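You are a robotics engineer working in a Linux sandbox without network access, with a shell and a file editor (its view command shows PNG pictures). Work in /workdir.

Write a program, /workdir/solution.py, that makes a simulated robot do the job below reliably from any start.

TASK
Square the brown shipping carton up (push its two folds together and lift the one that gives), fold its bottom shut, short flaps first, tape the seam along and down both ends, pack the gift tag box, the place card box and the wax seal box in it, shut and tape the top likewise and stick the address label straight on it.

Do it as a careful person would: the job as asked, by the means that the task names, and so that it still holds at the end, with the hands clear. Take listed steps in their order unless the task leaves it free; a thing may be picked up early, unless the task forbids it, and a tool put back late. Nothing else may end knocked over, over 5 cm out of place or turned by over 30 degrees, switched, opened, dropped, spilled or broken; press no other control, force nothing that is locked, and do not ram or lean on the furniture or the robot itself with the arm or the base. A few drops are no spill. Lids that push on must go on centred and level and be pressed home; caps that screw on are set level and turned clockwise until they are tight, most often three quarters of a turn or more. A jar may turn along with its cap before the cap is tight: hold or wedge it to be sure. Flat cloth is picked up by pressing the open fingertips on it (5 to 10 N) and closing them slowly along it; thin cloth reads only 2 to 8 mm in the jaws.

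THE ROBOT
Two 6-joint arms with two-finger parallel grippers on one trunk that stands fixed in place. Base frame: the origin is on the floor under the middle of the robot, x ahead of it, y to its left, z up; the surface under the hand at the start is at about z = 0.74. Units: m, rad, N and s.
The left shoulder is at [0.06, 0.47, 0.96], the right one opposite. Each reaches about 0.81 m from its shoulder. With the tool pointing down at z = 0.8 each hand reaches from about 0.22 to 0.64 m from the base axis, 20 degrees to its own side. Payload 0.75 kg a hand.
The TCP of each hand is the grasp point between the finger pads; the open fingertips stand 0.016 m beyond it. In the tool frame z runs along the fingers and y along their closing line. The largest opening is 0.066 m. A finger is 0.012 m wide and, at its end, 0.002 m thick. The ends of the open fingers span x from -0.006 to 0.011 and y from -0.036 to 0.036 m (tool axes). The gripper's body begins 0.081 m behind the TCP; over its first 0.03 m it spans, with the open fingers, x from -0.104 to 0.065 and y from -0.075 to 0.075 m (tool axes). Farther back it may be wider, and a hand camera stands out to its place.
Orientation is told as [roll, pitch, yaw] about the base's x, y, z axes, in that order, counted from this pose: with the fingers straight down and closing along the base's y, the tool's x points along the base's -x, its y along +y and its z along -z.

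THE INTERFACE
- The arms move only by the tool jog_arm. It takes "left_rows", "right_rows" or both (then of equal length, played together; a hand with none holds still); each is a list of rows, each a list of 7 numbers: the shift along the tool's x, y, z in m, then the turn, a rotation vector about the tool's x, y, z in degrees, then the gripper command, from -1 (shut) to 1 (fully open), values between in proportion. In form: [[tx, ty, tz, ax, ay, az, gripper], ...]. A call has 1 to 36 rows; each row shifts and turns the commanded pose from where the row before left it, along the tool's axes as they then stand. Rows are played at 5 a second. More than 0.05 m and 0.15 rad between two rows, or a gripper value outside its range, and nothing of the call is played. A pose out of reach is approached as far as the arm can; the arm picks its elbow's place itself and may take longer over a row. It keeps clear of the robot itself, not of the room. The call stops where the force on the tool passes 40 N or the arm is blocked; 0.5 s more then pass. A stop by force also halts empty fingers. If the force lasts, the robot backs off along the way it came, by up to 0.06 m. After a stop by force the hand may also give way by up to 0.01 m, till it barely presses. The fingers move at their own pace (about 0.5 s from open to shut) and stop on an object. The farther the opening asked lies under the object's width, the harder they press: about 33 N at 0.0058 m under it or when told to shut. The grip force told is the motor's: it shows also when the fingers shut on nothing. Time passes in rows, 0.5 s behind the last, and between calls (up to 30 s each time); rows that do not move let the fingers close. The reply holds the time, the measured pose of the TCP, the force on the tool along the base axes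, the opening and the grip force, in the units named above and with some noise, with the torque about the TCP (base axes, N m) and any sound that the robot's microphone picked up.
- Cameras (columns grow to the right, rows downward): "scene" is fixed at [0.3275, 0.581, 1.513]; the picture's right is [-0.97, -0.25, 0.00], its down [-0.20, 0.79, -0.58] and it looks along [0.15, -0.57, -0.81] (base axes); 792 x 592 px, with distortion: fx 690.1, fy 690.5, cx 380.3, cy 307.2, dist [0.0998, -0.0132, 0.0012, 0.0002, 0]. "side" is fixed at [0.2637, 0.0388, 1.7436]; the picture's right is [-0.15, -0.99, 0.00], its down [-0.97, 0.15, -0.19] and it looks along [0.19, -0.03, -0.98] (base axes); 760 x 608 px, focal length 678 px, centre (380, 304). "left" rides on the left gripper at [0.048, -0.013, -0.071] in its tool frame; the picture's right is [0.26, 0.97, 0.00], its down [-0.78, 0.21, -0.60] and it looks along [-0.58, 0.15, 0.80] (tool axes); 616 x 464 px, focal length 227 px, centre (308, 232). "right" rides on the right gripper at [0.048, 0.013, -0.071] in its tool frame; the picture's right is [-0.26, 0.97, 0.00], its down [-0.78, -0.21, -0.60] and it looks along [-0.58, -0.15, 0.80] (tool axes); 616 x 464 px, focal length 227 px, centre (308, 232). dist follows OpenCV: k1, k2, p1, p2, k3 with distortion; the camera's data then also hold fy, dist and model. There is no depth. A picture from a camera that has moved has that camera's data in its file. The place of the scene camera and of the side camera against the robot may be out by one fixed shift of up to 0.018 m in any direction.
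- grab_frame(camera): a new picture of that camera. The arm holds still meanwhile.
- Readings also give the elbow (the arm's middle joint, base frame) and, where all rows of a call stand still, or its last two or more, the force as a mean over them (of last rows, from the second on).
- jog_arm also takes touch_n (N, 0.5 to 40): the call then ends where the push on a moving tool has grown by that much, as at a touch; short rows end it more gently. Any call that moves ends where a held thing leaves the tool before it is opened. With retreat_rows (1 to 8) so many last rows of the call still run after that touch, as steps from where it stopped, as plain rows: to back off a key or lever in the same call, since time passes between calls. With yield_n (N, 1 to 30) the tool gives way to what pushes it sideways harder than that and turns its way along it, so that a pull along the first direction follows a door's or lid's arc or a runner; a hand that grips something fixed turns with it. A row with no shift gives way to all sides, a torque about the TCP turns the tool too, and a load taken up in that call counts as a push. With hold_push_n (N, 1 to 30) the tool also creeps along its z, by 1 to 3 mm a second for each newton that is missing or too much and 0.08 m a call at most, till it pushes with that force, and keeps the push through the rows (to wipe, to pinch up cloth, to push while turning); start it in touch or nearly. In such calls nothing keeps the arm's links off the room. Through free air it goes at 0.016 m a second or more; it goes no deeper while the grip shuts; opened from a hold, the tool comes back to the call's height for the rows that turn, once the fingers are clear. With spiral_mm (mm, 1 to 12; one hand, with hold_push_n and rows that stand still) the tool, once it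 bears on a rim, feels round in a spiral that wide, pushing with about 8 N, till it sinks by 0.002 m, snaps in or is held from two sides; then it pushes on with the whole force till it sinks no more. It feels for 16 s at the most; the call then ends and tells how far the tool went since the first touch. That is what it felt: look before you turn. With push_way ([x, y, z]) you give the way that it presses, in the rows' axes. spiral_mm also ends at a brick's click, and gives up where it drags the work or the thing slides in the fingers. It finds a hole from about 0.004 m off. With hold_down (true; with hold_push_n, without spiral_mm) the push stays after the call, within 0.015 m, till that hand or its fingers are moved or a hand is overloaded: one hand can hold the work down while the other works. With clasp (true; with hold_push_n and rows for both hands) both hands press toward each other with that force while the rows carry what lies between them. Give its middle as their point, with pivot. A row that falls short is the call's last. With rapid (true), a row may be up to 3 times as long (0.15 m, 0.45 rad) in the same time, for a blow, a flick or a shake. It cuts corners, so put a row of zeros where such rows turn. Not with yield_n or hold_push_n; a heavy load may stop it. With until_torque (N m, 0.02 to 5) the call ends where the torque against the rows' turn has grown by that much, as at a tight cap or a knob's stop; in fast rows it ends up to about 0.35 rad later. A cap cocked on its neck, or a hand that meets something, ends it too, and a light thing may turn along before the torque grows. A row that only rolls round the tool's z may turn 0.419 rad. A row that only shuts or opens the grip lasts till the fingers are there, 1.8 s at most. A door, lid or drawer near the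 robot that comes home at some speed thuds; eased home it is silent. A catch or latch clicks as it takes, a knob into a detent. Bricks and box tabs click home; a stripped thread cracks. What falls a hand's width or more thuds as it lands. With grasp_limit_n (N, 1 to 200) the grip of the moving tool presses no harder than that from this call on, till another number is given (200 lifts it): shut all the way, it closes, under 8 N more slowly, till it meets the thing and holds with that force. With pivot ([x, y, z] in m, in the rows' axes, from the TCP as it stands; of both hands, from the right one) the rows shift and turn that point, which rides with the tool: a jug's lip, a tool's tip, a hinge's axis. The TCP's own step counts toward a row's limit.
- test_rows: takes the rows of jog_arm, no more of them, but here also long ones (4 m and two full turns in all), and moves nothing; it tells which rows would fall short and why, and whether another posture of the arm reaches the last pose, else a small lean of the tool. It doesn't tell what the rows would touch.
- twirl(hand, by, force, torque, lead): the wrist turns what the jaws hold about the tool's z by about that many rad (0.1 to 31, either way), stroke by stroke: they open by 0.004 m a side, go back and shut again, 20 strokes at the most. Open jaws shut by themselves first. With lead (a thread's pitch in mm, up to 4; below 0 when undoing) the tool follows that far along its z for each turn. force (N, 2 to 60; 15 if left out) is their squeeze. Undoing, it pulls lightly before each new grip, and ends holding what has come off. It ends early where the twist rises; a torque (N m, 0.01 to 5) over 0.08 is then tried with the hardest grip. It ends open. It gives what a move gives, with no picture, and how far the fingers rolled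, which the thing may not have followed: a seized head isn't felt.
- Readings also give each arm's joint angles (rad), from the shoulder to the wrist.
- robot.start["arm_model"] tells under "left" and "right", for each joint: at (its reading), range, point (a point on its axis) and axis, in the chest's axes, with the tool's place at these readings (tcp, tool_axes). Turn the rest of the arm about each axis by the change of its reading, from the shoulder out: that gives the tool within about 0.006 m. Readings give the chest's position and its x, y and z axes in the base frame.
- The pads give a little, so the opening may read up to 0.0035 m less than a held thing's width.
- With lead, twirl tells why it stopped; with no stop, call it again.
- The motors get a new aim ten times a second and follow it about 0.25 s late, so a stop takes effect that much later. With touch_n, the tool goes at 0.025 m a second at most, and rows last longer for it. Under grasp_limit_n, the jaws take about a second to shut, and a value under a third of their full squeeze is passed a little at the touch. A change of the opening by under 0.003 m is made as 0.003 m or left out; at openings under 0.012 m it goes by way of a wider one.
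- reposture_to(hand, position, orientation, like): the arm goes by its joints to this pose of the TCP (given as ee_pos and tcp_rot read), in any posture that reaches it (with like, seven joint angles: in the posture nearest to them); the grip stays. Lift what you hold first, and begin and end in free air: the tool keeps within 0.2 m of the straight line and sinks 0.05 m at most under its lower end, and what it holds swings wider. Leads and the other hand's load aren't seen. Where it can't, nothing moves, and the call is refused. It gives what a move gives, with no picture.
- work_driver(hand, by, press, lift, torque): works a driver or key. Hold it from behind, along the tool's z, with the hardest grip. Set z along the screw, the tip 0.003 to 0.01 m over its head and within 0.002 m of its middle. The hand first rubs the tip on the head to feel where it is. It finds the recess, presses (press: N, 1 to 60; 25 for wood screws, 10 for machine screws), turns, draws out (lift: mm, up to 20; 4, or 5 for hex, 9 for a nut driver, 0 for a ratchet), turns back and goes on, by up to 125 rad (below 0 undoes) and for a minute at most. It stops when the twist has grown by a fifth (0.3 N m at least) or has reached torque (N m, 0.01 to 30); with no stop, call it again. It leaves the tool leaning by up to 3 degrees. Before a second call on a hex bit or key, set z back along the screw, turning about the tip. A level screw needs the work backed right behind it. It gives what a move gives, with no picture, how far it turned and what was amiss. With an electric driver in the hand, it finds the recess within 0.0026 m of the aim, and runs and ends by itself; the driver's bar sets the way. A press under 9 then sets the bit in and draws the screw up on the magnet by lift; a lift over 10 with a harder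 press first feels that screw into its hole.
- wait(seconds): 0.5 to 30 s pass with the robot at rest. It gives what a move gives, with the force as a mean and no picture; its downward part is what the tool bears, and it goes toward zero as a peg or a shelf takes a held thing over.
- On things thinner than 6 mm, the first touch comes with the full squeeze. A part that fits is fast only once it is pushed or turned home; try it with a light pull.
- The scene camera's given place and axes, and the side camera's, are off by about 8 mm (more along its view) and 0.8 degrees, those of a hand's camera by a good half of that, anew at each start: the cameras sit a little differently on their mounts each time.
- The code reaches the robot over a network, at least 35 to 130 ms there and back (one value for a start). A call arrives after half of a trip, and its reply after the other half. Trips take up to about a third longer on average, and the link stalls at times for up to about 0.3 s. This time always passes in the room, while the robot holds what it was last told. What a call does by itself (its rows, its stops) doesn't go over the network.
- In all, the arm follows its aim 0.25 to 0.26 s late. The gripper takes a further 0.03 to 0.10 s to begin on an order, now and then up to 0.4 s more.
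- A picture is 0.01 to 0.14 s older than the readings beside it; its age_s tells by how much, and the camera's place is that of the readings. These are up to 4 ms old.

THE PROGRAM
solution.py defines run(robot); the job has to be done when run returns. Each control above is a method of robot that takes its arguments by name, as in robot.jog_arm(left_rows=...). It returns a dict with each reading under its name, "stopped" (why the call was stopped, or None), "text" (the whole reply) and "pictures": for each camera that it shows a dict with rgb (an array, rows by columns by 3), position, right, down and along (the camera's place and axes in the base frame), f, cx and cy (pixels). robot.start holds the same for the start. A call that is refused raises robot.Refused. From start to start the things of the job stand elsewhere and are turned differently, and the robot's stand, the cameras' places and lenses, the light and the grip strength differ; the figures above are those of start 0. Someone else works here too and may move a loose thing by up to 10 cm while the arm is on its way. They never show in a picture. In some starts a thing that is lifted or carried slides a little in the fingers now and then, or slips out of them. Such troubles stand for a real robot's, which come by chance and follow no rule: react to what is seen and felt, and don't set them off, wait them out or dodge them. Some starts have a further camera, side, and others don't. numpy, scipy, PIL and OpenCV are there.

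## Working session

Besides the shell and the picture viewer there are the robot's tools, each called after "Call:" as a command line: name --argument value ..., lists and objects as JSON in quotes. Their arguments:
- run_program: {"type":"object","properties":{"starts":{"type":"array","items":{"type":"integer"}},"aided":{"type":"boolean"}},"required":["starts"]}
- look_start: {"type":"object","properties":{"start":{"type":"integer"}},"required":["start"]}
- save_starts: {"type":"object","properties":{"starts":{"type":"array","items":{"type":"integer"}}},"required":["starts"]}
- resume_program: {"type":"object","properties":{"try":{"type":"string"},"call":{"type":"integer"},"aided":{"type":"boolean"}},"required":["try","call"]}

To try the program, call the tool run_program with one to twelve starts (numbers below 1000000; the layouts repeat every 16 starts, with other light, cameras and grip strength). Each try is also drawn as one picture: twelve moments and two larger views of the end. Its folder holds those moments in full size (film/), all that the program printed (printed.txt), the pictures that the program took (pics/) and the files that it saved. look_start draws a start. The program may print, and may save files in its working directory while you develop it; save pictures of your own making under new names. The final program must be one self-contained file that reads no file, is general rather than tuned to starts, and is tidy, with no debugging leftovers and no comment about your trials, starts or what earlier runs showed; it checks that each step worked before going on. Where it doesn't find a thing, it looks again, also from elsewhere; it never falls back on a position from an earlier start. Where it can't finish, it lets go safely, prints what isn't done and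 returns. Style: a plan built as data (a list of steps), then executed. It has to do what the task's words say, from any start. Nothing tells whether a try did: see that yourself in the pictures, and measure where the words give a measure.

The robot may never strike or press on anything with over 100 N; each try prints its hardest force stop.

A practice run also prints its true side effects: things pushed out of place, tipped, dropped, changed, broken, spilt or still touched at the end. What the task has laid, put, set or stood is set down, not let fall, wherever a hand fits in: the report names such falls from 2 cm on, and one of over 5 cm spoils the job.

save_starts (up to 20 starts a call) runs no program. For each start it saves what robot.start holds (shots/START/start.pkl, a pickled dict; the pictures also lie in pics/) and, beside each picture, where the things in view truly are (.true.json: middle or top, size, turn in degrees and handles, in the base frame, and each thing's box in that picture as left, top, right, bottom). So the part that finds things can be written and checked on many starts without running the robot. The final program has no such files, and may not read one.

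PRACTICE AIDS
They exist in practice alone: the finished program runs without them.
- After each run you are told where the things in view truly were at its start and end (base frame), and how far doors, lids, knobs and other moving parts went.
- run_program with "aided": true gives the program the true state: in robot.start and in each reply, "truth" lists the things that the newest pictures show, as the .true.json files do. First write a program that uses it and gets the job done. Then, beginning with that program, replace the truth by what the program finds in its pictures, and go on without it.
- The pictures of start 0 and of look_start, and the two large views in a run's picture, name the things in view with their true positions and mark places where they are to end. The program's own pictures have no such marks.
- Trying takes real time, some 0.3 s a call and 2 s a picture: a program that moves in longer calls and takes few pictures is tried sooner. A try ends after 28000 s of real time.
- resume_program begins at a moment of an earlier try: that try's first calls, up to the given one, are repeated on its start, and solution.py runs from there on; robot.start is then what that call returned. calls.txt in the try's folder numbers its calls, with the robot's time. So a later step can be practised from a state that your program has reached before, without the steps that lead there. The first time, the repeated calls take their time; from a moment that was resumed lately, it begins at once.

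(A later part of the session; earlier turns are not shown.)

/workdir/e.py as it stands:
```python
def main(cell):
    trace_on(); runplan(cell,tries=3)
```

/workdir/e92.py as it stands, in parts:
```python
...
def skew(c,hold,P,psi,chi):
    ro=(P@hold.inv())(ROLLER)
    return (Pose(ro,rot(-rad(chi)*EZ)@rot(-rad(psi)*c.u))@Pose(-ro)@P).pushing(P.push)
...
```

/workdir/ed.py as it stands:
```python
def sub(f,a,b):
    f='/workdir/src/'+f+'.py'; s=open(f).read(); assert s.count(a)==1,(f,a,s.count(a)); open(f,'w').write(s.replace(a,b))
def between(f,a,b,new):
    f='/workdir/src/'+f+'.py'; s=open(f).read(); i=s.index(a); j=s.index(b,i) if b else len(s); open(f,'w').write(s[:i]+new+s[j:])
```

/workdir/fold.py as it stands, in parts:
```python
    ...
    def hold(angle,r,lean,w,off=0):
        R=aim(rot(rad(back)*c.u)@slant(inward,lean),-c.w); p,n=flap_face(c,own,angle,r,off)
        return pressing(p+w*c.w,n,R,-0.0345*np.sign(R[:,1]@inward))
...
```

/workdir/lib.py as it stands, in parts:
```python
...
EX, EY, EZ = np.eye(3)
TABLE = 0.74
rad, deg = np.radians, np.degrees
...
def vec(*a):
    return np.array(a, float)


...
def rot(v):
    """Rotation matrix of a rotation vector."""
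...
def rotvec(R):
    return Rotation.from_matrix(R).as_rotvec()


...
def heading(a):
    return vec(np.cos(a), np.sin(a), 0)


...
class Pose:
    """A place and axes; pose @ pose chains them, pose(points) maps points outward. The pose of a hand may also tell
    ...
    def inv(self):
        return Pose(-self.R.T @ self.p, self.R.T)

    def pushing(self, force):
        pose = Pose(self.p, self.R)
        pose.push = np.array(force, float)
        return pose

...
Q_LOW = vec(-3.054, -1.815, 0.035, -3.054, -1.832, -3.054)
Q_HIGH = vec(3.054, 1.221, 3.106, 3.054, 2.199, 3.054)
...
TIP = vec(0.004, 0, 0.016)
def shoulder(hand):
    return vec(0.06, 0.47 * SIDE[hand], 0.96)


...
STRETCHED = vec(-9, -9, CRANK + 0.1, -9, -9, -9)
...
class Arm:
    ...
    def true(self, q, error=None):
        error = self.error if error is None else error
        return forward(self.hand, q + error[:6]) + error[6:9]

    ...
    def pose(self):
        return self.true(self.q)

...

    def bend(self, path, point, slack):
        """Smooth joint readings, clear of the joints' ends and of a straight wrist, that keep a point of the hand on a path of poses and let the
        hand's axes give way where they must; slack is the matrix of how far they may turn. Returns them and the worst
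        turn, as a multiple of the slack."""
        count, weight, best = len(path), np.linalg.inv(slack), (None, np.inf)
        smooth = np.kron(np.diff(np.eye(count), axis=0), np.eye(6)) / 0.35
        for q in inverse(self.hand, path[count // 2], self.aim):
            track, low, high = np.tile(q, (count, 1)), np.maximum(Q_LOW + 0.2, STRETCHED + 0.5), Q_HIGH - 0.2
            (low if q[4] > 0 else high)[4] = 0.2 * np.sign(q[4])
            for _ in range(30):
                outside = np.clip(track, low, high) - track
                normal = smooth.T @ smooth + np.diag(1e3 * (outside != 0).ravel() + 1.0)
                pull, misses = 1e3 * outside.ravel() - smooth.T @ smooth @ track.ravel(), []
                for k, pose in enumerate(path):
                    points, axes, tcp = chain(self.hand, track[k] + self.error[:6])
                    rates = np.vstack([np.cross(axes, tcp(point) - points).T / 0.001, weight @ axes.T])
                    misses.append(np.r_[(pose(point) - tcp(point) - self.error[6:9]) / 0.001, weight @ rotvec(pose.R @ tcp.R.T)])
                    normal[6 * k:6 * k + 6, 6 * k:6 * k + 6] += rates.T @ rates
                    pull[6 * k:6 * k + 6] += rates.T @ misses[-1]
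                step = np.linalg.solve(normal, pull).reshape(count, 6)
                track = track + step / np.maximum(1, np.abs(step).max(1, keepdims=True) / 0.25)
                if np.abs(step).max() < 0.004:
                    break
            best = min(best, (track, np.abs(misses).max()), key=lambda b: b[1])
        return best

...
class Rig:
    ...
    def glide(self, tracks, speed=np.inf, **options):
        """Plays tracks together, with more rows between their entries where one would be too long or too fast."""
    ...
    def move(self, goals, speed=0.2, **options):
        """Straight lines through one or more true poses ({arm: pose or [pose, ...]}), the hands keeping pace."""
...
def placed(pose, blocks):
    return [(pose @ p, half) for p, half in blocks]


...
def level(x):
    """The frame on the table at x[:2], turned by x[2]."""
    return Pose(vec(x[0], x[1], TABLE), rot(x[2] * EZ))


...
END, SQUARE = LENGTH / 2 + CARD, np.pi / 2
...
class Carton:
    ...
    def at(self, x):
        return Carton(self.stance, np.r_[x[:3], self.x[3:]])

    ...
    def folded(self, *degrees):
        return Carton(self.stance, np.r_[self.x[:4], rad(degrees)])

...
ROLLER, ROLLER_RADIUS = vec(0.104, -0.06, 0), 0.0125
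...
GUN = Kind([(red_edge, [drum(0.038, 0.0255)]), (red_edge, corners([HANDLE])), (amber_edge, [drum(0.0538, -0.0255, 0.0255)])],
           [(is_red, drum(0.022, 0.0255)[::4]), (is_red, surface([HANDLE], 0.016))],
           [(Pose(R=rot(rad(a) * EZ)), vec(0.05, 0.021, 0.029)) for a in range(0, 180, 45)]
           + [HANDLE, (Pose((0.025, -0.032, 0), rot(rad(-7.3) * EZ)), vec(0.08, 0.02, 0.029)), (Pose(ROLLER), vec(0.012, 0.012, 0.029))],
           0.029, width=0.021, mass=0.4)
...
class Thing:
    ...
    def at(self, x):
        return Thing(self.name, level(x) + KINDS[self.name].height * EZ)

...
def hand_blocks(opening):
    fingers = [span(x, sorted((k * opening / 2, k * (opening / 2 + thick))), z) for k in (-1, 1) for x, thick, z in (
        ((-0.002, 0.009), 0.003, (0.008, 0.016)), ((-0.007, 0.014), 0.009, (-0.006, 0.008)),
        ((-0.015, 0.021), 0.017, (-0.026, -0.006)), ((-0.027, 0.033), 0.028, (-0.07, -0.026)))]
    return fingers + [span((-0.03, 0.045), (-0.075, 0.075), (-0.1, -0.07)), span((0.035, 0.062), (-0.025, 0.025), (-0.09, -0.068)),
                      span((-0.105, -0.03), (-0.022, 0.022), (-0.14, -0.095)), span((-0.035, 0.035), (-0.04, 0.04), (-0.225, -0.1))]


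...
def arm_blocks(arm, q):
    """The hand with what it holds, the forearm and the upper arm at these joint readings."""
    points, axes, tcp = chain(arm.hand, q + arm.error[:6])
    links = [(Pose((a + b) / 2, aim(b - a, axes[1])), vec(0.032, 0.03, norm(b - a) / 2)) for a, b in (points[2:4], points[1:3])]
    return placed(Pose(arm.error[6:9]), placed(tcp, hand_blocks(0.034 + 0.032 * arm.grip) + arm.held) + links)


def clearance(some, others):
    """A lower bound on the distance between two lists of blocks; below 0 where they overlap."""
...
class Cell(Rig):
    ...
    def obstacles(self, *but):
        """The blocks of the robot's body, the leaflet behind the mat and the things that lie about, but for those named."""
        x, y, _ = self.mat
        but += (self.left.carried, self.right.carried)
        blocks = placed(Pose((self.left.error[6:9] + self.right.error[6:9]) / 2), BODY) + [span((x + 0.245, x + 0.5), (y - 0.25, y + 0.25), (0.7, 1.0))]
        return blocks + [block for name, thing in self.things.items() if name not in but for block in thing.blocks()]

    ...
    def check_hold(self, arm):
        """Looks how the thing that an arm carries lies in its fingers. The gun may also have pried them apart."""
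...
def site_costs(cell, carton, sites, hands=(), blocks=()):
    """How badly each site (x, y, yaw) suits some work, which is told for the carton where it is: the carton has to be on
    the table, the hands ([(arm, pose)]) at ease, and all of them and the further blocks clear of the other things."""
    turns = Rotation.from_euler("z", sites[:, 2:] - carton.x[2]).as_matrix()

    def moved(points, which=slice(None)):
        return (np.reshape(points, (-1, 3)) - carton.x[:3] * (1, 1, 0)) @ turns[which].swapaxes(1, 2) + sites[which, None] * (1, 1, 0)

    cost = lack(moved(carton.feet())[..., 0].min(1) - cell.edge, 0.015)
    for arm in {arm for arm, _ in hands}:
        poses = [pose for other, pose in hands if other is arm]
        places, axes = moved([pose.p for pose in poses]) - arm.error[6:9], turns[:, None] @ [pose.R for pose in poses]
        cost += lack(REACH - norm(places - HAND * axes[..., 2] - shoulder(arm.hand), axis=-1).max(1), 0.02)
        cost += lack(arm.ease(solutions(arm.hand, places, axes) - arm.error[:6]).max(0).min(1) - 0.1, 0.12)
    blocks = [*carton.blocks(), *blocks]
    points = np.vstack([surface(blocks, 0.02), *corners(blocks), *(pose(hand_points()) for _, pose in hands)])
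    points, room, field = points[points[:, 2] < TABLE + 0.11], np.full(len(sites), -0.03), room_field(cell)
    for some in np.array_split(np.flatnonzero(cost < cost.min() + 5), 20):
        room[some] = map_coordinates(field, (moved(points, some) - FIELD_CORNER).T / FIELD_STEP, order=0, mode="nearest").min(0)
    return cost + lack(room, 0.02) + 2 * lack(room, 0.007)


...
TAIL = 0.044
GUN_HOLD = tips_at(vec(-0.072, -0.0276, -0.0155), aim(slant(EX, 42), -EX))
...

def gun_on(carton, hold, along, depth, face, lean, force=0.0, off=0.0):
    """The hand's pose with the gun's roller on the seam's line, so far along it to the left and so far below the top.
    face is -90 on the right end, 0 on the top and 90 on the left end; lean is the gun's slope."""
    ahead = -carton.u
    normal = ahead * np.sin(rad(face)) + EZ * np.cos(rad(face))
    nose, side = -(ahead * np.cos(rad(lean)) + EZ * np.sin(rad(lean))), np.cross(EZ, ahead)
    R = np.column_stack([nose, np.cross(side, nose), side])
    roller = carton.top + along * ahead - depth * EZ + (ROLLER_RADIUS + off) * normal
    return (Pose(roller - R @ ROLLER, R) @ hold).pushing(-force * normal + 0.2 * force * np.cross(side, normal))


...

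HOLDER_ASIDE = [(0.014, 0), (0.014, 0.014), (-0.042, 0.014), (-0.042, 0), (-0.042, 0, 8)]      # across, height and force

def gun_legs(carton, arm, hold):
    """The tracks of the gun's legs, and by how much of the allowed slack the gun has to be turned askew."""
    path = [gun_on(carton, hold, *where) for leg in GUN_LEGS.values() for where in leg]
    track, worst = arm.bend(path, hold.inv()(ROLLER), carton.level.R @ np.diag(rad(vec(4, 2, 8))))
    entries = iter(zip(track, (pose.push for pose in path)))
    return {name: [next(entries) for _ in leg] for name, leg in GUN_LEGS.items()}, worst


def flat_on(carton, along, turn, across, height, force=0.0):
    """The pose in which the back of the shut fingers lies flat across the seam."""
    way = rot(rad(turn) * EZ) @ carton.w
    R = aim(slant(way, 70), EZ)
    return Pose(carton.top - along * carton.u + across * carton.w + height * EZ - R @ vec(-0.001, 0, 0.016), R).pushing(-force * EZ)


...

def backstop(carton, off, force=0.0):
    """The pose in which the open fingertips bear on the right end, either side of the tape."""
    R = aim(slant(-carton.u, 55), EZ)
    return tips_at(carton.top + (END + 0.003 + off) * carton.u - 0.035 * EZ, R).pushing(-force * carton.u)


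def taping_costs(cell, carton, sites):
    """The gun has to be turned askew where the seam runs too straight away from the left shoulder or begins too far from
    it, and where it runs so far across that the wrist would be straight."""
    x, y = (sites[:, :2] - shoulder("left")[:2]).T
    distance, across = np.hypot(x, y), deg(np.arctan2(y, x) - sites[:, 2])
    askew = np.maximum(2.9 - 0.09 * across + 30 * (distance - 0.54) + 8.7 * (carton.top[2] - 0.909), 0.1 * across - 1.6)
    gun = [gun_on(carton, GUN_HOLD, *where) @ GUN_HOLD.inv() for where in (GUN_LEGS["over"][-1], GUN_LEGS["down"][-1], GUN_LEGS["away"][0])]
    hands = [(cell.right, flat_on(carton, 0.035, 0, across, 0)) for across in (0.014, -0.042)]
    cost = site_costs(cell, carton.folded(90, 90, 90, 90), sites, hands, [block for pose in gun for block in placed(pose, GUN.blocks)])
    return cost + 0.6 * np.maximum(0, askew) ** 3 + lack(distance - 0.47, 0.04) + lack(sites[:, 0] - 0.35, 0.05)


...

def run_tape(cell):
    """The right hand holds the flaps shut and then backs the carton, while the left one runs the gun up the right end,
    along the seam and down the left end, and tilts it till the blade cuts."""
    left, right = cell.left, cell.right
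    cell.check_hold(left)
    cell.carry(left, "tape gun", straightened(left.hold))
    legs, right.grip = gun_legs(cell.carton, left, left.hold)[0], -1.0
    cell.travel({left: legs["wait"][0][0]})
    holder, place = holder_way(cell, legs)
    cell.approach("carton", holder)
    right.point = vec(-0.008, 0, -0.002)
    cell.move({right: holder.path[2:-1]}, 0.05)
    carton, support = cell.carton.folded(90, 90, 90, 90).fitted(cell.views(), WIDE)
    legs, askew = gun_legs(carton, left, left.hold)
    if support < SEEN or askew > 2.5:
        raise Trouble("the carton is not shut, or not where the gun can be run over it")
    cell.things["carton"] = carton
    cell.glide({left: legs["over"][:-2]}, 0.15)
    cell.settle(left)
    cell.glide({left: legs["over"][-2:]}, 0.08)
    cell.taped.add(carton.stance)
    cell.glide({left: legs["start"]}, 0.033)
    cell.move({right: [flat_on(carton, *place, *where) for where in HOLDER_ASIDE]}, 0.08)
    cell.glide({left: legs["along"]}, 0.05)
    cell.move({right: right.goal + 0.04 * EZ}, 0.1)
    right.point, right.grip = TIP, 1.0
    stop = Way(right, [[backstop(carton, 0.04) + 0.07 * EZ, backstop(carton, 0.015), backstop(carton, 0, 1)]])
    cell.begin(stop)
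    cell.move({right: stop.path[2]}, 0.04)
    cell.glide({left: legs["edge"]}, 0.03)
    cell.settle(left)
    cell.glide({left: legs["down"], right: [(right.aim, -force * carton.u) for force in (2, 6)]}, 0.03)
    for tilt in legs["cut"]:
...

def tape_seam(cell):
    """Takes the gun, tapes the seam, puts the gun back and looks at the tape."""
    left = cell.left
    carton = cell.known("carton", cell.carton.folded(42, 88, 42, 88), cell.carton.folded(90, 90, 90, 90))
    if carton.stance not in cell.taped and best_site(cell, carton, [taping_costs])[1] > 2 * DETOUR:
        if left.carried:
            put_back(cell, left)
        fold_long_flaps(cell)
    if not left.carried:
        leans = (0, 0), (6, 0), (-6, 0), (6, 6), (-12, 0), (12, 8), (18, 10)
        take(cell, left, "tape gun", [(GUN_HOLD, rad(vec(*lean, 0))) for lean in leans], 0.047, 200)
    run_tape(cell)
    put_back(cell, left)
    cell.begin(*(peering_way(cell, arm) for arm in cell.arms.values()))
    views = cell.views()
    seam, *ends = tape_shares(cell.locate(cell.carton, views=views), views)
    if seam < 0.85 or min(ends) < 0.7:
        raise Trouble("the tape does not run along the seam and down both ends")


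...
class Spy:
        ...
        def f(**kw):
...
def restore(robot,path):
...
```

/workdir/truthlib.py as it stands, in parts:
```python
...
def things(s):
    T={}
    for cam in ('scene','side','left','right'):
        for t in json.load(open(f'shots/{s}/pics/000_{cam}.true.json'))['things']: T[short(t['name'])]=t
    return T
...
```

```bash
cd /workdir
python3 - <<'E'
from ed import *
between('l_tape','def gun_on','HOLDER_ASIDE','''def skew(lean):
    """How fully the gun is skewed. Only at a low slope do the jaws bear its weight and its push on the left end together,
    and there it is rolled a little, to keep the hand up."""
    return np.clip((30 - lean) / 19, 0, 1)


def gun_on(carton, hold, along, depth, face, lean, force=0.0, off=0.0):
    """The hand's pose with the gun's roller on the seam's line, so far along it to the left and so far below the top.
    face is -90 on the right end, 0 on the top and 90 on the left end; lean is the gun's slope."""
    ahead = -carton.u
    normal = ahead * np.sin(rad(face)) + EZ * np.cos(rad(face))
    nose, side = -(ahead * np.cos(rad(lean)) + EZ * np.sin(rad(lean))), np.cross(EZ, ahead)
    R = rot(rad(4) * skew(lean) * EZ) @ rot(rad(18) * skew(lean) * ahead) @ np.column_stack([nose, np.cross(side, nose), side])
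    roller = carton.top + along * ahead - depth * EZ + (ROLLER_RADIUS + off) * normal
    return (Pose(roller - R @ ROLLER, R) @ hold).pushing(-force * normal + 0.2 * force * np.cross(side, normal))


# The gun's way, leg by leg: along, depth, face, lean, force and how far off the carton.
GUN_LEGS = {
    "wait": [(0.16, 0, 0, 42, 0, 0.15)],
    "over": [(0.02, 0, 0, 44, 0, 0.12), (-0.07, 0, 0, 46, 0, 0.09), (-END, 0, -25, 51, 0, 0.05), (-END, 0, -90, 63, 0, 0.012),
             (-END, TAIL, -90, 72, 0, 0.007)],
    "start": [(-END, TAIL, -90, 73, 0), (-END, TAIL, -90, 75, 7, -0.016), (-END, 0.02, -90, 73, 7, -0.016), (-END, -0.004, -90, 69, 6, -0.013),
              (-END, -0.018, -90, 67, 3, -0.012), (-0.1, 0, 0, 66, 4), (-0.1, 0, 0, 67, 0, 0.008), (-0.085, 0, 0, 68, 0, 0.008),
              (-0.083, 0, 0, 69, 8, -0.002), (-0.05, 0, 0, 75, 8, -0.002)],
    "along": [(along, 0, 0, 79, 8, -0.002) for along in (-0.025, 0.02, 0.065, 0.105)] + [(0.103, 0, 0, lean, 5) for lean in (70, 60, 50)],
    "round": [(0.103, 0, 0, 42, 0, 0.012), (END + 0.008, 0, 0, 30, 0, 0.012), (END + 0.024, 0, 0, 20, 0, 0.004), (END, 0.005, 90, 11, 0, 0.01)],
    "press": [(END, 0.005, 90, 11, 4, off) for off in (-0.003, -0.008, -0.013, -0.018)],
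    "tilt": [(END, 0.026, 90, lean, 4, -0.004) for lean in (11, 20, 28)],
    "cut": [(END, 0.028, 90, lean, 6, -0.005) for lean in (35, 41, 46, 51, 56)],
    "away": [(END, 0.036, 90, 48, 0, 0.02), (END, 0, 90, 45, 0, 0.025), (END, 0, 10, 42, 0, 0.1)]}

''')
sub('l_tape','(-0.042, 0, 8)]','(-0.042, 0, 13)]')
between('l_tape','    path = [gun_on(carton, hold, *where) for leg','    entries =','''    places = [where for leg in GUN_LEGS.values() for where in leg]
    path = [gun_on(carton, hold, *where) for where in places]
    slacks = [carton.level.R @ np.diag(rad(vec(4, 2, 8) + skew(where[3]) * vec(4, 0, -5))) for where in places]
    track, worst = arm.bend(path, hold.inv()(ROLLER), slacks)
''')
between('l_tape','def backstop','def taping_costs','')
between('l_tape','    gun = [gun_on(carton, GUN_HOLD','    return cost +','''    poses = [gun_on(carton, GUN_HOLD, *where) for where in (GUN_LEGS["over"][-1], GUN_LEGS["tilt"][0], GUN_LEGS["away"][0])]
    blocks = [block for pose in poses for block in placed(pose @ GUN_HOLD.inv(), GUN.blocks)] + placed(poses[1], hand_blocks(0.02)[8:])
    hands = [(cell.right, flat_on(carton, 0.035, 0, across, 0)) for across in (0.014, -0.042)]
    cost = site_costs(cell, carton.folded(90, 90, 90, 90), sites, hands, blocks)
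''')
between('l_tape','def run_tape','    cell.check_hold(left)','''def glide_until(cell, arm, track, speed, sound):
    """Goes along a track entry by entry, till that sound is heard."""
    for entry in track:
        cell.glide({arm: [entry]}, speed)
        if sound in cell.reply.get("heard", ""):
            break


def lay_left_tail(cell, legs, opening):
    """Presses the roller on the left end till the tape takes, runs it up to the edge and down, and tilts the gun till the
    blade cuts. As the push pries the jaws wider than that opening, the roller sinks nine times as far."""
    left, carton = cell.left, cell.carton
    cell.glide({left: legs["round"]}, 0.06)
    glide_until(cell, left, legs["press"], 0.04, "rip")
    rise = np.clip(carton.top[2] - left.pose(left.point)[2] + 9 * (left.opening - opening) - 0.004, 0, 0.025)
    cell.move({left: [left.goal + (0.002 * carton.u + height * EZ) for height in (rise, rise, rise - 0.028)]}, 0.03)
    cell.glide({left: legs["tilt"][1:]}, 0.06)
    glide_until(cell, left, legs["cut"], 0.06, "snap")
    cell.glide({left: legs["away"]}, 0.1)


def run_tape(cell):
    """The right hand holds the flaps shut and the carton down, while the left one runs the gun up the right end, along
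    the seam and down the left end."""
    left, right = cell.left, cell.right
''')
sub('l_tape','''    cell.taped.add(carton.stance)
''','''    cell.taped.add(carton.stance)
    opening = left.opening
''')
between('l_tape','    cell.move({right: right.goal + 0.04 * EZ}, 0.1)','def tape_seam','''    lay_left_tail(cell, legs, opening)
    cell.move({right: [right.goal + 0.04 * EZ, holder.path[0]]}, 0.12)
    right.point = TIP


''')
sub('c_rig','def bend(self, path, point, slack):','def bend(self, path, point, slacks):')
sub('c_rig','''        """Smooth joint readings, clear of the joints' ends and of a straight wrist, that keep a point of the hand on a path of poses and let the
        hand's axes give way where they must; slack is the matrix of how far they may turn. Returns them and the worst
        turn, as a multiple of the slack."""
        count, weight, best = len(path), np.linalg.inv(slack), (None, np.inf)''','''        """Smooth joint readings, clear of the joints' ends and of a straight wrist, that keep a point of the hand on a path
        of poses and let the hand's axes give way where they must; slacks are the matrices of how far they may turn.
        Returns them and the worst turn, as a multiple of the slack."""
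        count, weights, best = len(path), np.linalg.inv(slacks), (None, np.inf)''')
sub('c_rig','for k, pose in enumerate(path):\n                    points, axes, tcp = chain','for k, (pose, weight) in enumerate(zip(path, weights)):\n                    points, axes, tcp = chain')
E
grep -n "bend(" src/*.py; grep -n "__add__" -A3 src/a_geo.py; ./mk e.py; cat > kl2.py <<'E'
from lib import *
cases=((86,103,183),(86,102,183),(86,104,227),(86,96,183),(86,109,255),(86,97,209),(86,97,482),(86,106,500),(86,98,427),(82,46,455),(82,40,493),(82,44,544))
for run,st,n in cases:
    cell=restore(None,(run,n,st)); c=cell.carton; arm=cell.left
    t=time.time(); legs,worst=gun_legs(c,arm,arm.hold); t=time.time()-t
    out=[]
    for name,k in (('press',0),('tilt',0)):
        q=legs[name][k][0]; P=arm.true(q)@arm.hold.inv(); W=gun_on(c,arm.hold,*GUN_LEGS[name][k])@arm.hold.inv()
        B=arm_blocks(arm,q)
        out+=[np.round(deg(c.level.R.T@rotvec(P.R@W.R.T))).astype(int),np.round(deg(q)).astype(int),round(1e3*clearance(B,cell.things['label feeder'].blocks())),round(1e3*clearance(B[:-1],cell.obstacles()[:3]))]
    qs=np.array([q for n in ('along','round','press','tilt','cut','away') for q,_ in legs[n]])
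    print(st,c.stance[:3],'%.1f %.1fs'%(worst,t),*out[:4],*out[6:],'jump',np.round(deg(np.abs(np.diff(qs,axis=0)).max())))
E
python3 kl2.py
```

```text
src/c_rig.py:81:    def bend(self, path, point, slacks):
src/l_tape.py:52:    track, worst = arm.bend(path, hold.inv()(ROLLER), slacks)
75:    def __add__(self, shift):
76-        return Pose(self.p + shift, self.R)
77-
78-    def inv(self):
103 upt 1.1 0.2s [0 1 1] [  35  -26  161 -139   29   68] 107 69 93 68 jump 31.0
102 upt 1.9 0.2s [3 1 3] [  33  -33  166 -158   27   76] 74 56 53 49 jump 37.0
104 upt 1.8 0.2s [2 1 3] [  39  -29  165 -161   25   74] 71 69 51 69 jump 37.0
96 upt 1.0 0.2s [-5  1  1] [  55  -43  167 -100   30   30] 108 52 94 38 jump 22.0
109 upt 1.3 0.2s [-6  1  1] [ 48 -46 167 -99  20  36] 77 50 58 36 jump 23.0
97 upt 1.8 0.2s [3 1 4] [  27  -19  158 -164   30   81] 133 106 116 95 jump 39.0
97 upr 1.3 0.2s [3 1 3] [  31    6  161 -164   58   88] 82 38 77 26 jump 36.0
106 upr 1.4 0.3s [0 0 0] [  39    4  162 -162   54   94] 30 37 11 23 jump 35.0
98 upr 1.6 0.2s [1 1 4] [  34    1  167 -164   60   93] 38 30 33 11 jump 37.0
46 upr 2.1 0.2s [5 1 5] [  39   10  160 -164   63   91] 26 28 6 16 jump 35.0
40 upr 2.6 0.2s [6 1 7] [  42   12  159 -164   64   85] 25 23 13 14 jump 37.0
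44 upr 1.9 0.4s [-10   2   1] [  29  -14  168 -164   36   92] 35 46 16 34 jump 33.0
```

```bash
cd /workdir; python3 - <<'E'
from ed import *
sub('l_tape','[left.goal + (0.002 * carton.u + height * EZ) for height in','[(left.goal + (0.002 * carton.u + height * EZ)).pushing(left.push) for height in')
sub('c_rig','np.maximum(Q_LOW + 0.2, STRETCHED + 0.5), Q_HIGH - 0.2','np.maximum(Q_LOW + 0.11, STRETCHED + 0.5), Q_HIGH - 0.2')
E
./mk e.py; python3 kl2.py; cat > kl3.py <<'E'
from lib import *
for case in ((86,183,103),(86,482,97)):
    cell=restore(None,case); c=cell.carton; arm=cell.left; arm.error[:]=0
    print(c.stance,c.top[2],'rows: distance; cols across 5..45')
    for d in (0.46,0.49,0.52,0.55):
        row=[]
        for across in range(5,46,5):
            az=rad(-52); site=np.r_[shoulder('left')[:2]+d*heading(az)[:2],az-rad(across)]
            k=c.at(site); legs,w=gun_legs(k,arm,GUN_HOLD)
            old=max(2.9-0.09*across+30*(d-0.54)+8.7*(k.top[2]-0.909),0.1*across-1.6)
            row.append('%.1f(%4.1f)'%(w,old))
        print(d,*row)
E
OMP_NUM_THREADS=1 python3 kl3.py
```

```text
103 upt 1.1 0.2s [0 1 1] [  35  -26  161 -139   29   68] 107 69 93 68 jump 31.0
102 upt 1.9 0.2s [3 1 3] [  32  -33  166 -161   27   78] 74 56 53 50 jump 37.0
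104 upt 1.8 0.2s [2 1 3] [  38  -29  165 -163   25   76] 71 70 51 70 jump 38.0
96 upt 1.0 0.2s [-5  1  1] [  55  -43  167 -100   30   30] 108 52 94 38 jump 22.0
109 upt 1.3 0.2s [-6  1  1] [ 48 -46 167 -99  20  36] 77 50 58 36 jump 23.0
97 upt 1.7 0.2s [3 1 3] [  25  -19  158 -169   30   85] 132 108 116 95 jump 40.0
97 upr 1.0 0.3s [2 0 2] [  27    6  160 -169   56   90] 81 42 71 30 jump 36.0
106 upr 1.4 0.3s [0 0 0] [  39    4  162 -162   54   94] 30 37 11 23 jump 35.0
98 upr 1.2 0.2s [1 1 2] [  30    2  167 -169   60   95] 36 30 30 13 jump 37.0
46 upr 1.7 0.2s [4 1 4] [  36    9  160 -169   62   92] 25 30 6 19 jump 36.0
40 upr 2.2 0.2s [5 1 5] [  39   12  158 -169   62   87] 26 26 15 19 jump 37.0
44 upr 1.8 0.4s [-10   2   0] [  27  -13  168 -169   36   95] 34 48 15 34 jump 33.0
upturned 0.90875 rows: distance; cols across 5..45
0.46 0.7( 0.0) 1.6(-0.4) 2.0(-0.1) 2.1( 0.4) 2.7( 0.9) 2.5( 1.4) 3.3( 1.9) 3.6( 2.4) 4.0( 2.9)
0.49 0.7( 0.9) 1.1( 0.5) 1.5( 0.0) 1.6( 0.4) 2.4( 0.9) 2.7( 1.4) 3.2( 1.9) 3.5( 2.4) 4.0( 2.9)
0.52 1.7( 1.8) 1.3( 1.4) 0.9( 0.9) 1.1( 0.5) 1.9( 0.9) 3.2( 1.4) 3.3( 1.9) 3.5( 2.4) 3.9( 2.9)
0.55 2.7( 2.7) 2.3( 2.3) 1.8( 1.8) 1.4( 1.4) 1.5( 0.9) 2.6( 1.4) 3.5( 1.9) 3.5( 2.4) 3.8( 2.9)
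upright 0.8345 rows: distance; cols across 5..45
0.46 1.1(-0.6) 2.3(-0.6) 4.3(-0.1) 4.5( 0.4) 4.4( 0.9) 4.8( 1.4) 5.4( 1.9) 6.0( 2.4) 6.2( 2.9)
0.49 0.8( 0.3) 2.1(-0.1) 3.4(-0.1) 3.2( 0.4) 3.5( 0.9) 4.1( 1.4) 5.7( 1.9) 5.9( 2.4) 6.0( 2.9)
0.52 0.9( 1.2) 1.4( 0.8) 2.4( 0.3) 2.3( 0.4) 2.4( 0.9) 3.6( 1.4) 5.2( 1.9) 5.8( 2.4) 5.8( 2.9)
0.55 1.9( 2.1) 1.5( 1.7) 1.3( 1.2) 1.3( 0.8) 1.3( 0.9) 2.9( 1.4) 4.5( 1.9) 5.7( 2.4) 5.7( 2.9)
```

```bash
cd /workdir; python3 - <<'E'
from ed import *
between('l_tape','    """The gun has to be turned askew','    poses = [gun_on','''    """The gun has to be turned askew where the seam runs too straight away from the left shoulder or begins too far from
    it, and where it runs so far across, or ends so near, that the wrist comes to its end."""
    x, y = (sites[:, :2] - shoulder("left")[:2]).T
    distance, across, height = np.hypot(x, y), deg(np.arctan2(y, x) - sites[:, 2]), carton.top[2] - TABLE
    askew = np.maximum(-14.77 - 0.09 * across + 30 * distance + 8.7 * height, 10.2 + 0.077 * across - 17.5 * distance - 11 * height)
''')
sub('l_tape','askew > 2.5','askew > 3')
E
./mk e.py; cat dry.py | head -60; (time OMP_NUM_THREADS=1 python3 dry.py 0 1 2 3 4 5 6 7 > v/dry_a.txt 2>&1 &  OMP_NUM_THREADS=1 python3 dry.py 8 9 10 11 12 13 14 15 > v/dry_b.txt 2>&1; wait); cut -c1-200 v/dry_a.txt v/dry_b.txt | head -80
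```

```text
# kinematic dry run of the whole plan on saved layouts: arms reach their aim exactly, perception returns what is expected
import sys,os,io,pickle,time
import lib
from lib import *
from functools import partial
W=pickle.load(open(os.environ.get('W','/workdir/worlds16.pkl'),'rb')); START=pickle.load(open('/workdir/shots/15/start.pkl','rb'))
class Refused(Exception): pass
class Fake:
    start=START; Refused=Refused; t=0
    def rep(s):
        r=dict(stopped=None,text='',t=round(s.t,1),heard='')
        for h,a in s.cell.arms.items():
            p=forward(h,a.aim); r[h+'_ee_pos']=p.p; r[h+'_tcp_rot']=Rotation.from_matrix(p.R@DOWN).as_euler('xyz')
            r[h+'_joint angles']=np.insert(a.aim,2,0); r[h+'_finger_gap']=s.width; r[h+'_wrist_force']=[0,0,0]
        return r
    def jog_arm(s,**k): s.t+=0.6+0.2*len(k.get('left_rows') or k.get('right_rows')); return s.rep()
    def wait(s,seconds): s.t+=seconds; return s.rep()
    def reposture_to(s,**k): return s.rep()
class Dry(Cell):
    def look(s,n): s.pics+=1
    def views(s,*n): s.pics+=len(n) or 4; return [0]
    def spot(s,views,guesses,within=0): return guesses[0],0.9
    def approach(s,name,*ways):
        if name in KINDS: s.robot.width=KINDS[name].width
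        s.target=name; super().approach(name,*ways)
    def begin(s,*ways):
        s.free=True; super().begin(*ways); s.free=False
    def play(s,tracks,**o):
        n=max(len(t) for t in tracks.values()); fixed=s.obstacles('carton','board',s.target)
        for k in list(range(0,n,3))+[n-1]:
            qs={a:(tracks[a][min(k,len(tracks[a])-1)][0] if a in tracks else a.aim) for a in s.arms.values()}; B={a:arm_blocks(a,q) for a,q in qs.items()}
            for a in tracks:
                q=qs[a]; note(s,'q3'+a.hand[0],deg(q[2])); note(s,'lim',deg(min((q-Q_LOW).min(),(Q_HIGH-q).min()))); note(s,'table',1e3*clearance(B[a][8:12],s.table)); note(s,'body',1e3*clearance(B[a][:-1],fixed[:3])); note(s,'obst',1e3*clearance(B[a],fixed[3:]),lambda:who(a,B[a],{n:t.blocks() for n,t in s.things.items() if n not in('carton','board',s.target,a.carried)}|dict(leaf=fixed[3:4])))
                if a.carried=='tape gun' and not s.taping: note(s,'guncart',1e3*clearance(B[a],s.carton.blocks()))
                if getattr(s,'free',0) and a.carried!='tape gun' and k>2: note(s,'touch',1e3*clearance(B[a],s.carton.blocks()),lambda:who(a,B[a],{f'c{j}':[b] for j,b in enumerate(s.carton.blocks())}))
            note(s,'arms',1e3*clearance(B[s.left],B[s.right]),lambda:who(s.left,B[s.left],{f'r{j}':[b] for j,b in enumerate(B[s.right])}))
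        super().play(tracks,**o)
def who(a,B,T):
    n=min(T,key=lambda n:clearance(B,T[n])); return f'{a.hand[0]}{np.argmin([clearance([b],T[n]) for b in B])}/{n[:5]}'
def note(s,k,v,f=None):
    if k=='obst' and v<4 and f and f().startswith('l9/tape'): return
    if v<s.low.get(k,1e9):
        s.low[k]=v
        if v<WARN[k]:
            fr=sys._getframe(1)
            while fr.f_code.co_name in('play','glide','move','swing','stay','travel','begin','approach','settle','gl','watch','locate','sync','grip','pinch','release'): last=fr.f_code.co_name; fr=fr.f_back
            s.who[k]=f'[{f() if f else ""} {last}:{fr.f_lineno}]'
Carton.fitted=lambda s,*a:(s,0.9); Thing.fitted=lambda s,*a:(s,0.9)
lib.seen_inside=lambda *a:True; lib.tape_shares=lambda *a:(1,1,1); lib.agreement=lambda *a:np.ones(1)
for f in ('slide',):
    def wrapd(f,g):
        def h(cell,*a,**k): cell.tags.append(f if f=='slide' else f'push{a[1]:.2f}'); return g(cell,*a,**k)
        return h
    setattr(lib,f,wrapd(f,getattr(lib,f)))
_gl=lib.gun_legs
def gl(c,a,h): r=_gl(c,a,h); note(CELL[0],'-askew',-r[1]*10); return r
lib.gun_legs=gl; CELL=[None]
_hw=lib.holder_way
def hw(c,legs):
    c.taping=True; w,p=_hw(c,legs); K=c.carton; d=K.x[:2]-shoulder('left')[:2]; T=w.arm.trace(w.path,w.q)
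#0 t=617 p=176 cpu=34 2:lift_fold(0.47,0.11,-95)+slide  | 4:roll_up(0.41,0.05,-75)  | 7:tape_seam(0.41,0.05,-75)+d0.54a25k1.6 H(0.035, 10)q3=70r13+P0:0.28+P0:0.29 -askew=-16[ gl:2035] | 9:roll_up(0.38
#1 t=222 p=75 cpu=14 2:lift_fold(0.51,0.14,-90)+slide  | 3:bend_squar(0.51,0.09,-90)+slide  | 4:roll_up(0.46,0.11,-90)  | 6:fold_long_(0.46,0.04,-85)+slide  | 7:tape_seam(0.46,0.04,-85)+d0.59a37k3.6 H
#2 t=625 p=176 cpu=34 3:bend_squar(0.48,0.07,-85)+slide  | 4:roll_up(0.41,0.04,-80)  | 7:tape_seam(0.41,0.04,-80)+d0.56a29k2.3 H(0.015, 0)q3=66r14+P0:0.28+P0:0.29 lim=5[ move:2023] -askew=-23[ gl:2035
#3 t=625 p=176 cpu=37 2:lift_fold(0.48,0.08,-80)+slide  | 4:roll_up(0.41,0.05,-75)  | 7:tape_seam(0.41,0.05,-75)+d0.54a25k1.6 H(0.035, 10)q3=70r13+P0:0.28+P0:0.29 -askew=-16[ gl:2035] | 9:roll_up(0.38
#4 t=622 p=176 cpu=36 2:lift_fold(0.51,0.11,-95)+slide  | 4:roll_up(0.41,0.05,-75)  | 7:tape_seam(0.41,0.05,-75)+d0.54a25k1.6 H(0.035, 10)q3=71r13+P0:0.28+P0:0.29 -askew=-16[ gl:2035] | 9:roll_up(0.35
#5 t=628 p=176 cpu=36 2:lift_fold(0.47,0.07,-105)+slide  | 4:roll_up(0.41,0.04,-80)  | 7:tape_seam(0.41,0.04,-80)+d0.56a29k2.3 H(0.015, 0)q3=66r14+P0:0.28+P0:0.29 lim=5[ move:2023] -askew=-23[ gl:2035
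#6 t=500 p=154 cpu=31 2:lift_fold(0.47,-0.05,-100)+slide  | 4:roll_up(0.38,0.01,-85)  | 7:tape_seam(0.38,0.01,-85)+d0.56a30k2.4 H(0.035, 0)q3=68r12+P0:0.29+P0:0.29 lim=5[ move:2023] -askew=-24[ gl:203
#7 t=628 p=176 cpu=24 2:lift_fold(0.47,0.04,-105)+slide  | 4:roll_up(0.40,0.05,-75)  | 7:tape_seam(0.40,0.05,-75)+d0.54a24k1.6 H(0.035, 10)q3=71r13+P0:0.28+P0:0.29 -askew=-16[ gl:2035] | 9:roll_up(0.3
#8 t=504 p=154 cpu=31 2:lift_fold(0.47,-0.06,-95)+slide  | 4:roll_up(0.37,0.02,-80)  | 7:tape_seam(0.37,0.02,-80)+d0.54a25k1.6 H(0.035, 0)q3=70r18+P0:0.28+P0:0.29 -askew=-16[ gl:2035] | 9:roll_up(0.36
#9 t=512 p=162 cpu=33 2:lift_fold(0.49,0.02,-85)+slide  | 3:bend_squar(0.47,-0.03,-90)+slide  | 4:roll_up(0.40,0.05,-75)  | 7:tape_seam(0.40,0.05,-75)+d0.54a24k1.6 H(0.035, 10)q3=71r13+P0:0.28+P0:0.29
#10 t=623 p=176 cpu=36 2:lift_fold body=3[ move:1497] | 3:bend_squar(0.47,-0.00,-95)+slide  | 4:roll_up(0.40,0.05,-75)  | 7:tape_seam(0.40,0.05,-75)+d0.54a24k1.5 H(0.035, 10)q3=71r12+P0:0.28+P0:0.29 -
#11 t=519 p=162 cpu=33 2:lift_fold(0.48,0.07,-90)+slide  | 3:bend_squar(0.48,-0.00,-90)+slide  | 4:roll_up(0.41,0.04,-80)  | 7:tape_seam(0.41,0.04,-80)+d0.56a29k2.3 H(0.015, 0)q3=66r14+P0:0.28+P0:0.29
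#12 t=621 p=176 cpu=36 2:lift_fold(0.49,0.07,-85)+slide  | 4:roll_up(0.40,0.05,-75)  | 7:tape_seam(0.40,0.05,-75)+d0.54a24k1.5 H(0.035, 10)q3=71r12+P0:0.28+P0:0.29 -askew=-15[ gl:2035] | 9:roll_up(0.3
#13 t=616 p=176 cpu=34 2:lift_fold(0.48,-0.00,-105)+slide  | 4:roll_up(0.41,0.05,-75)  | 7:tape_seam(0.41,0.05,-75)+d0.54a25k1.6 H(0.035, 10)q3=71r13+P0:0.28+P0:0.29 -askew=-16[ gl:2035] | 9:roll_up(0
#14 t=500 p=154 cpu=24 3:bend_squar(0.47,-0.02,-95)+slide  | 4:roll_up(0.41,0.04,-80)  | 7:tape_seam(0.41,0.04,-80)+d0.56a29k2.3 H(0.015, 0)q3=66r14+P0:0.28+P0:0.29 lim=5[ move:2023] -askew=-23[ gl:20
#15 t=518 p=162 cpu=25 2:lift_fold(0.51,0.05,-90)+slide  | 3:bend_squar(0.47,-0.02,-90)+slide  | 4:roll_up(0.41,0.05,-75)  | 7:tape_seam(0.41,0.05,-75)+d0.54a25k1.6 H(0.035, 10)q3=70r13+P0:0.28+P0:0.2
real	2m11.704s
user	2m1.602s
sys	0m4.884s
```

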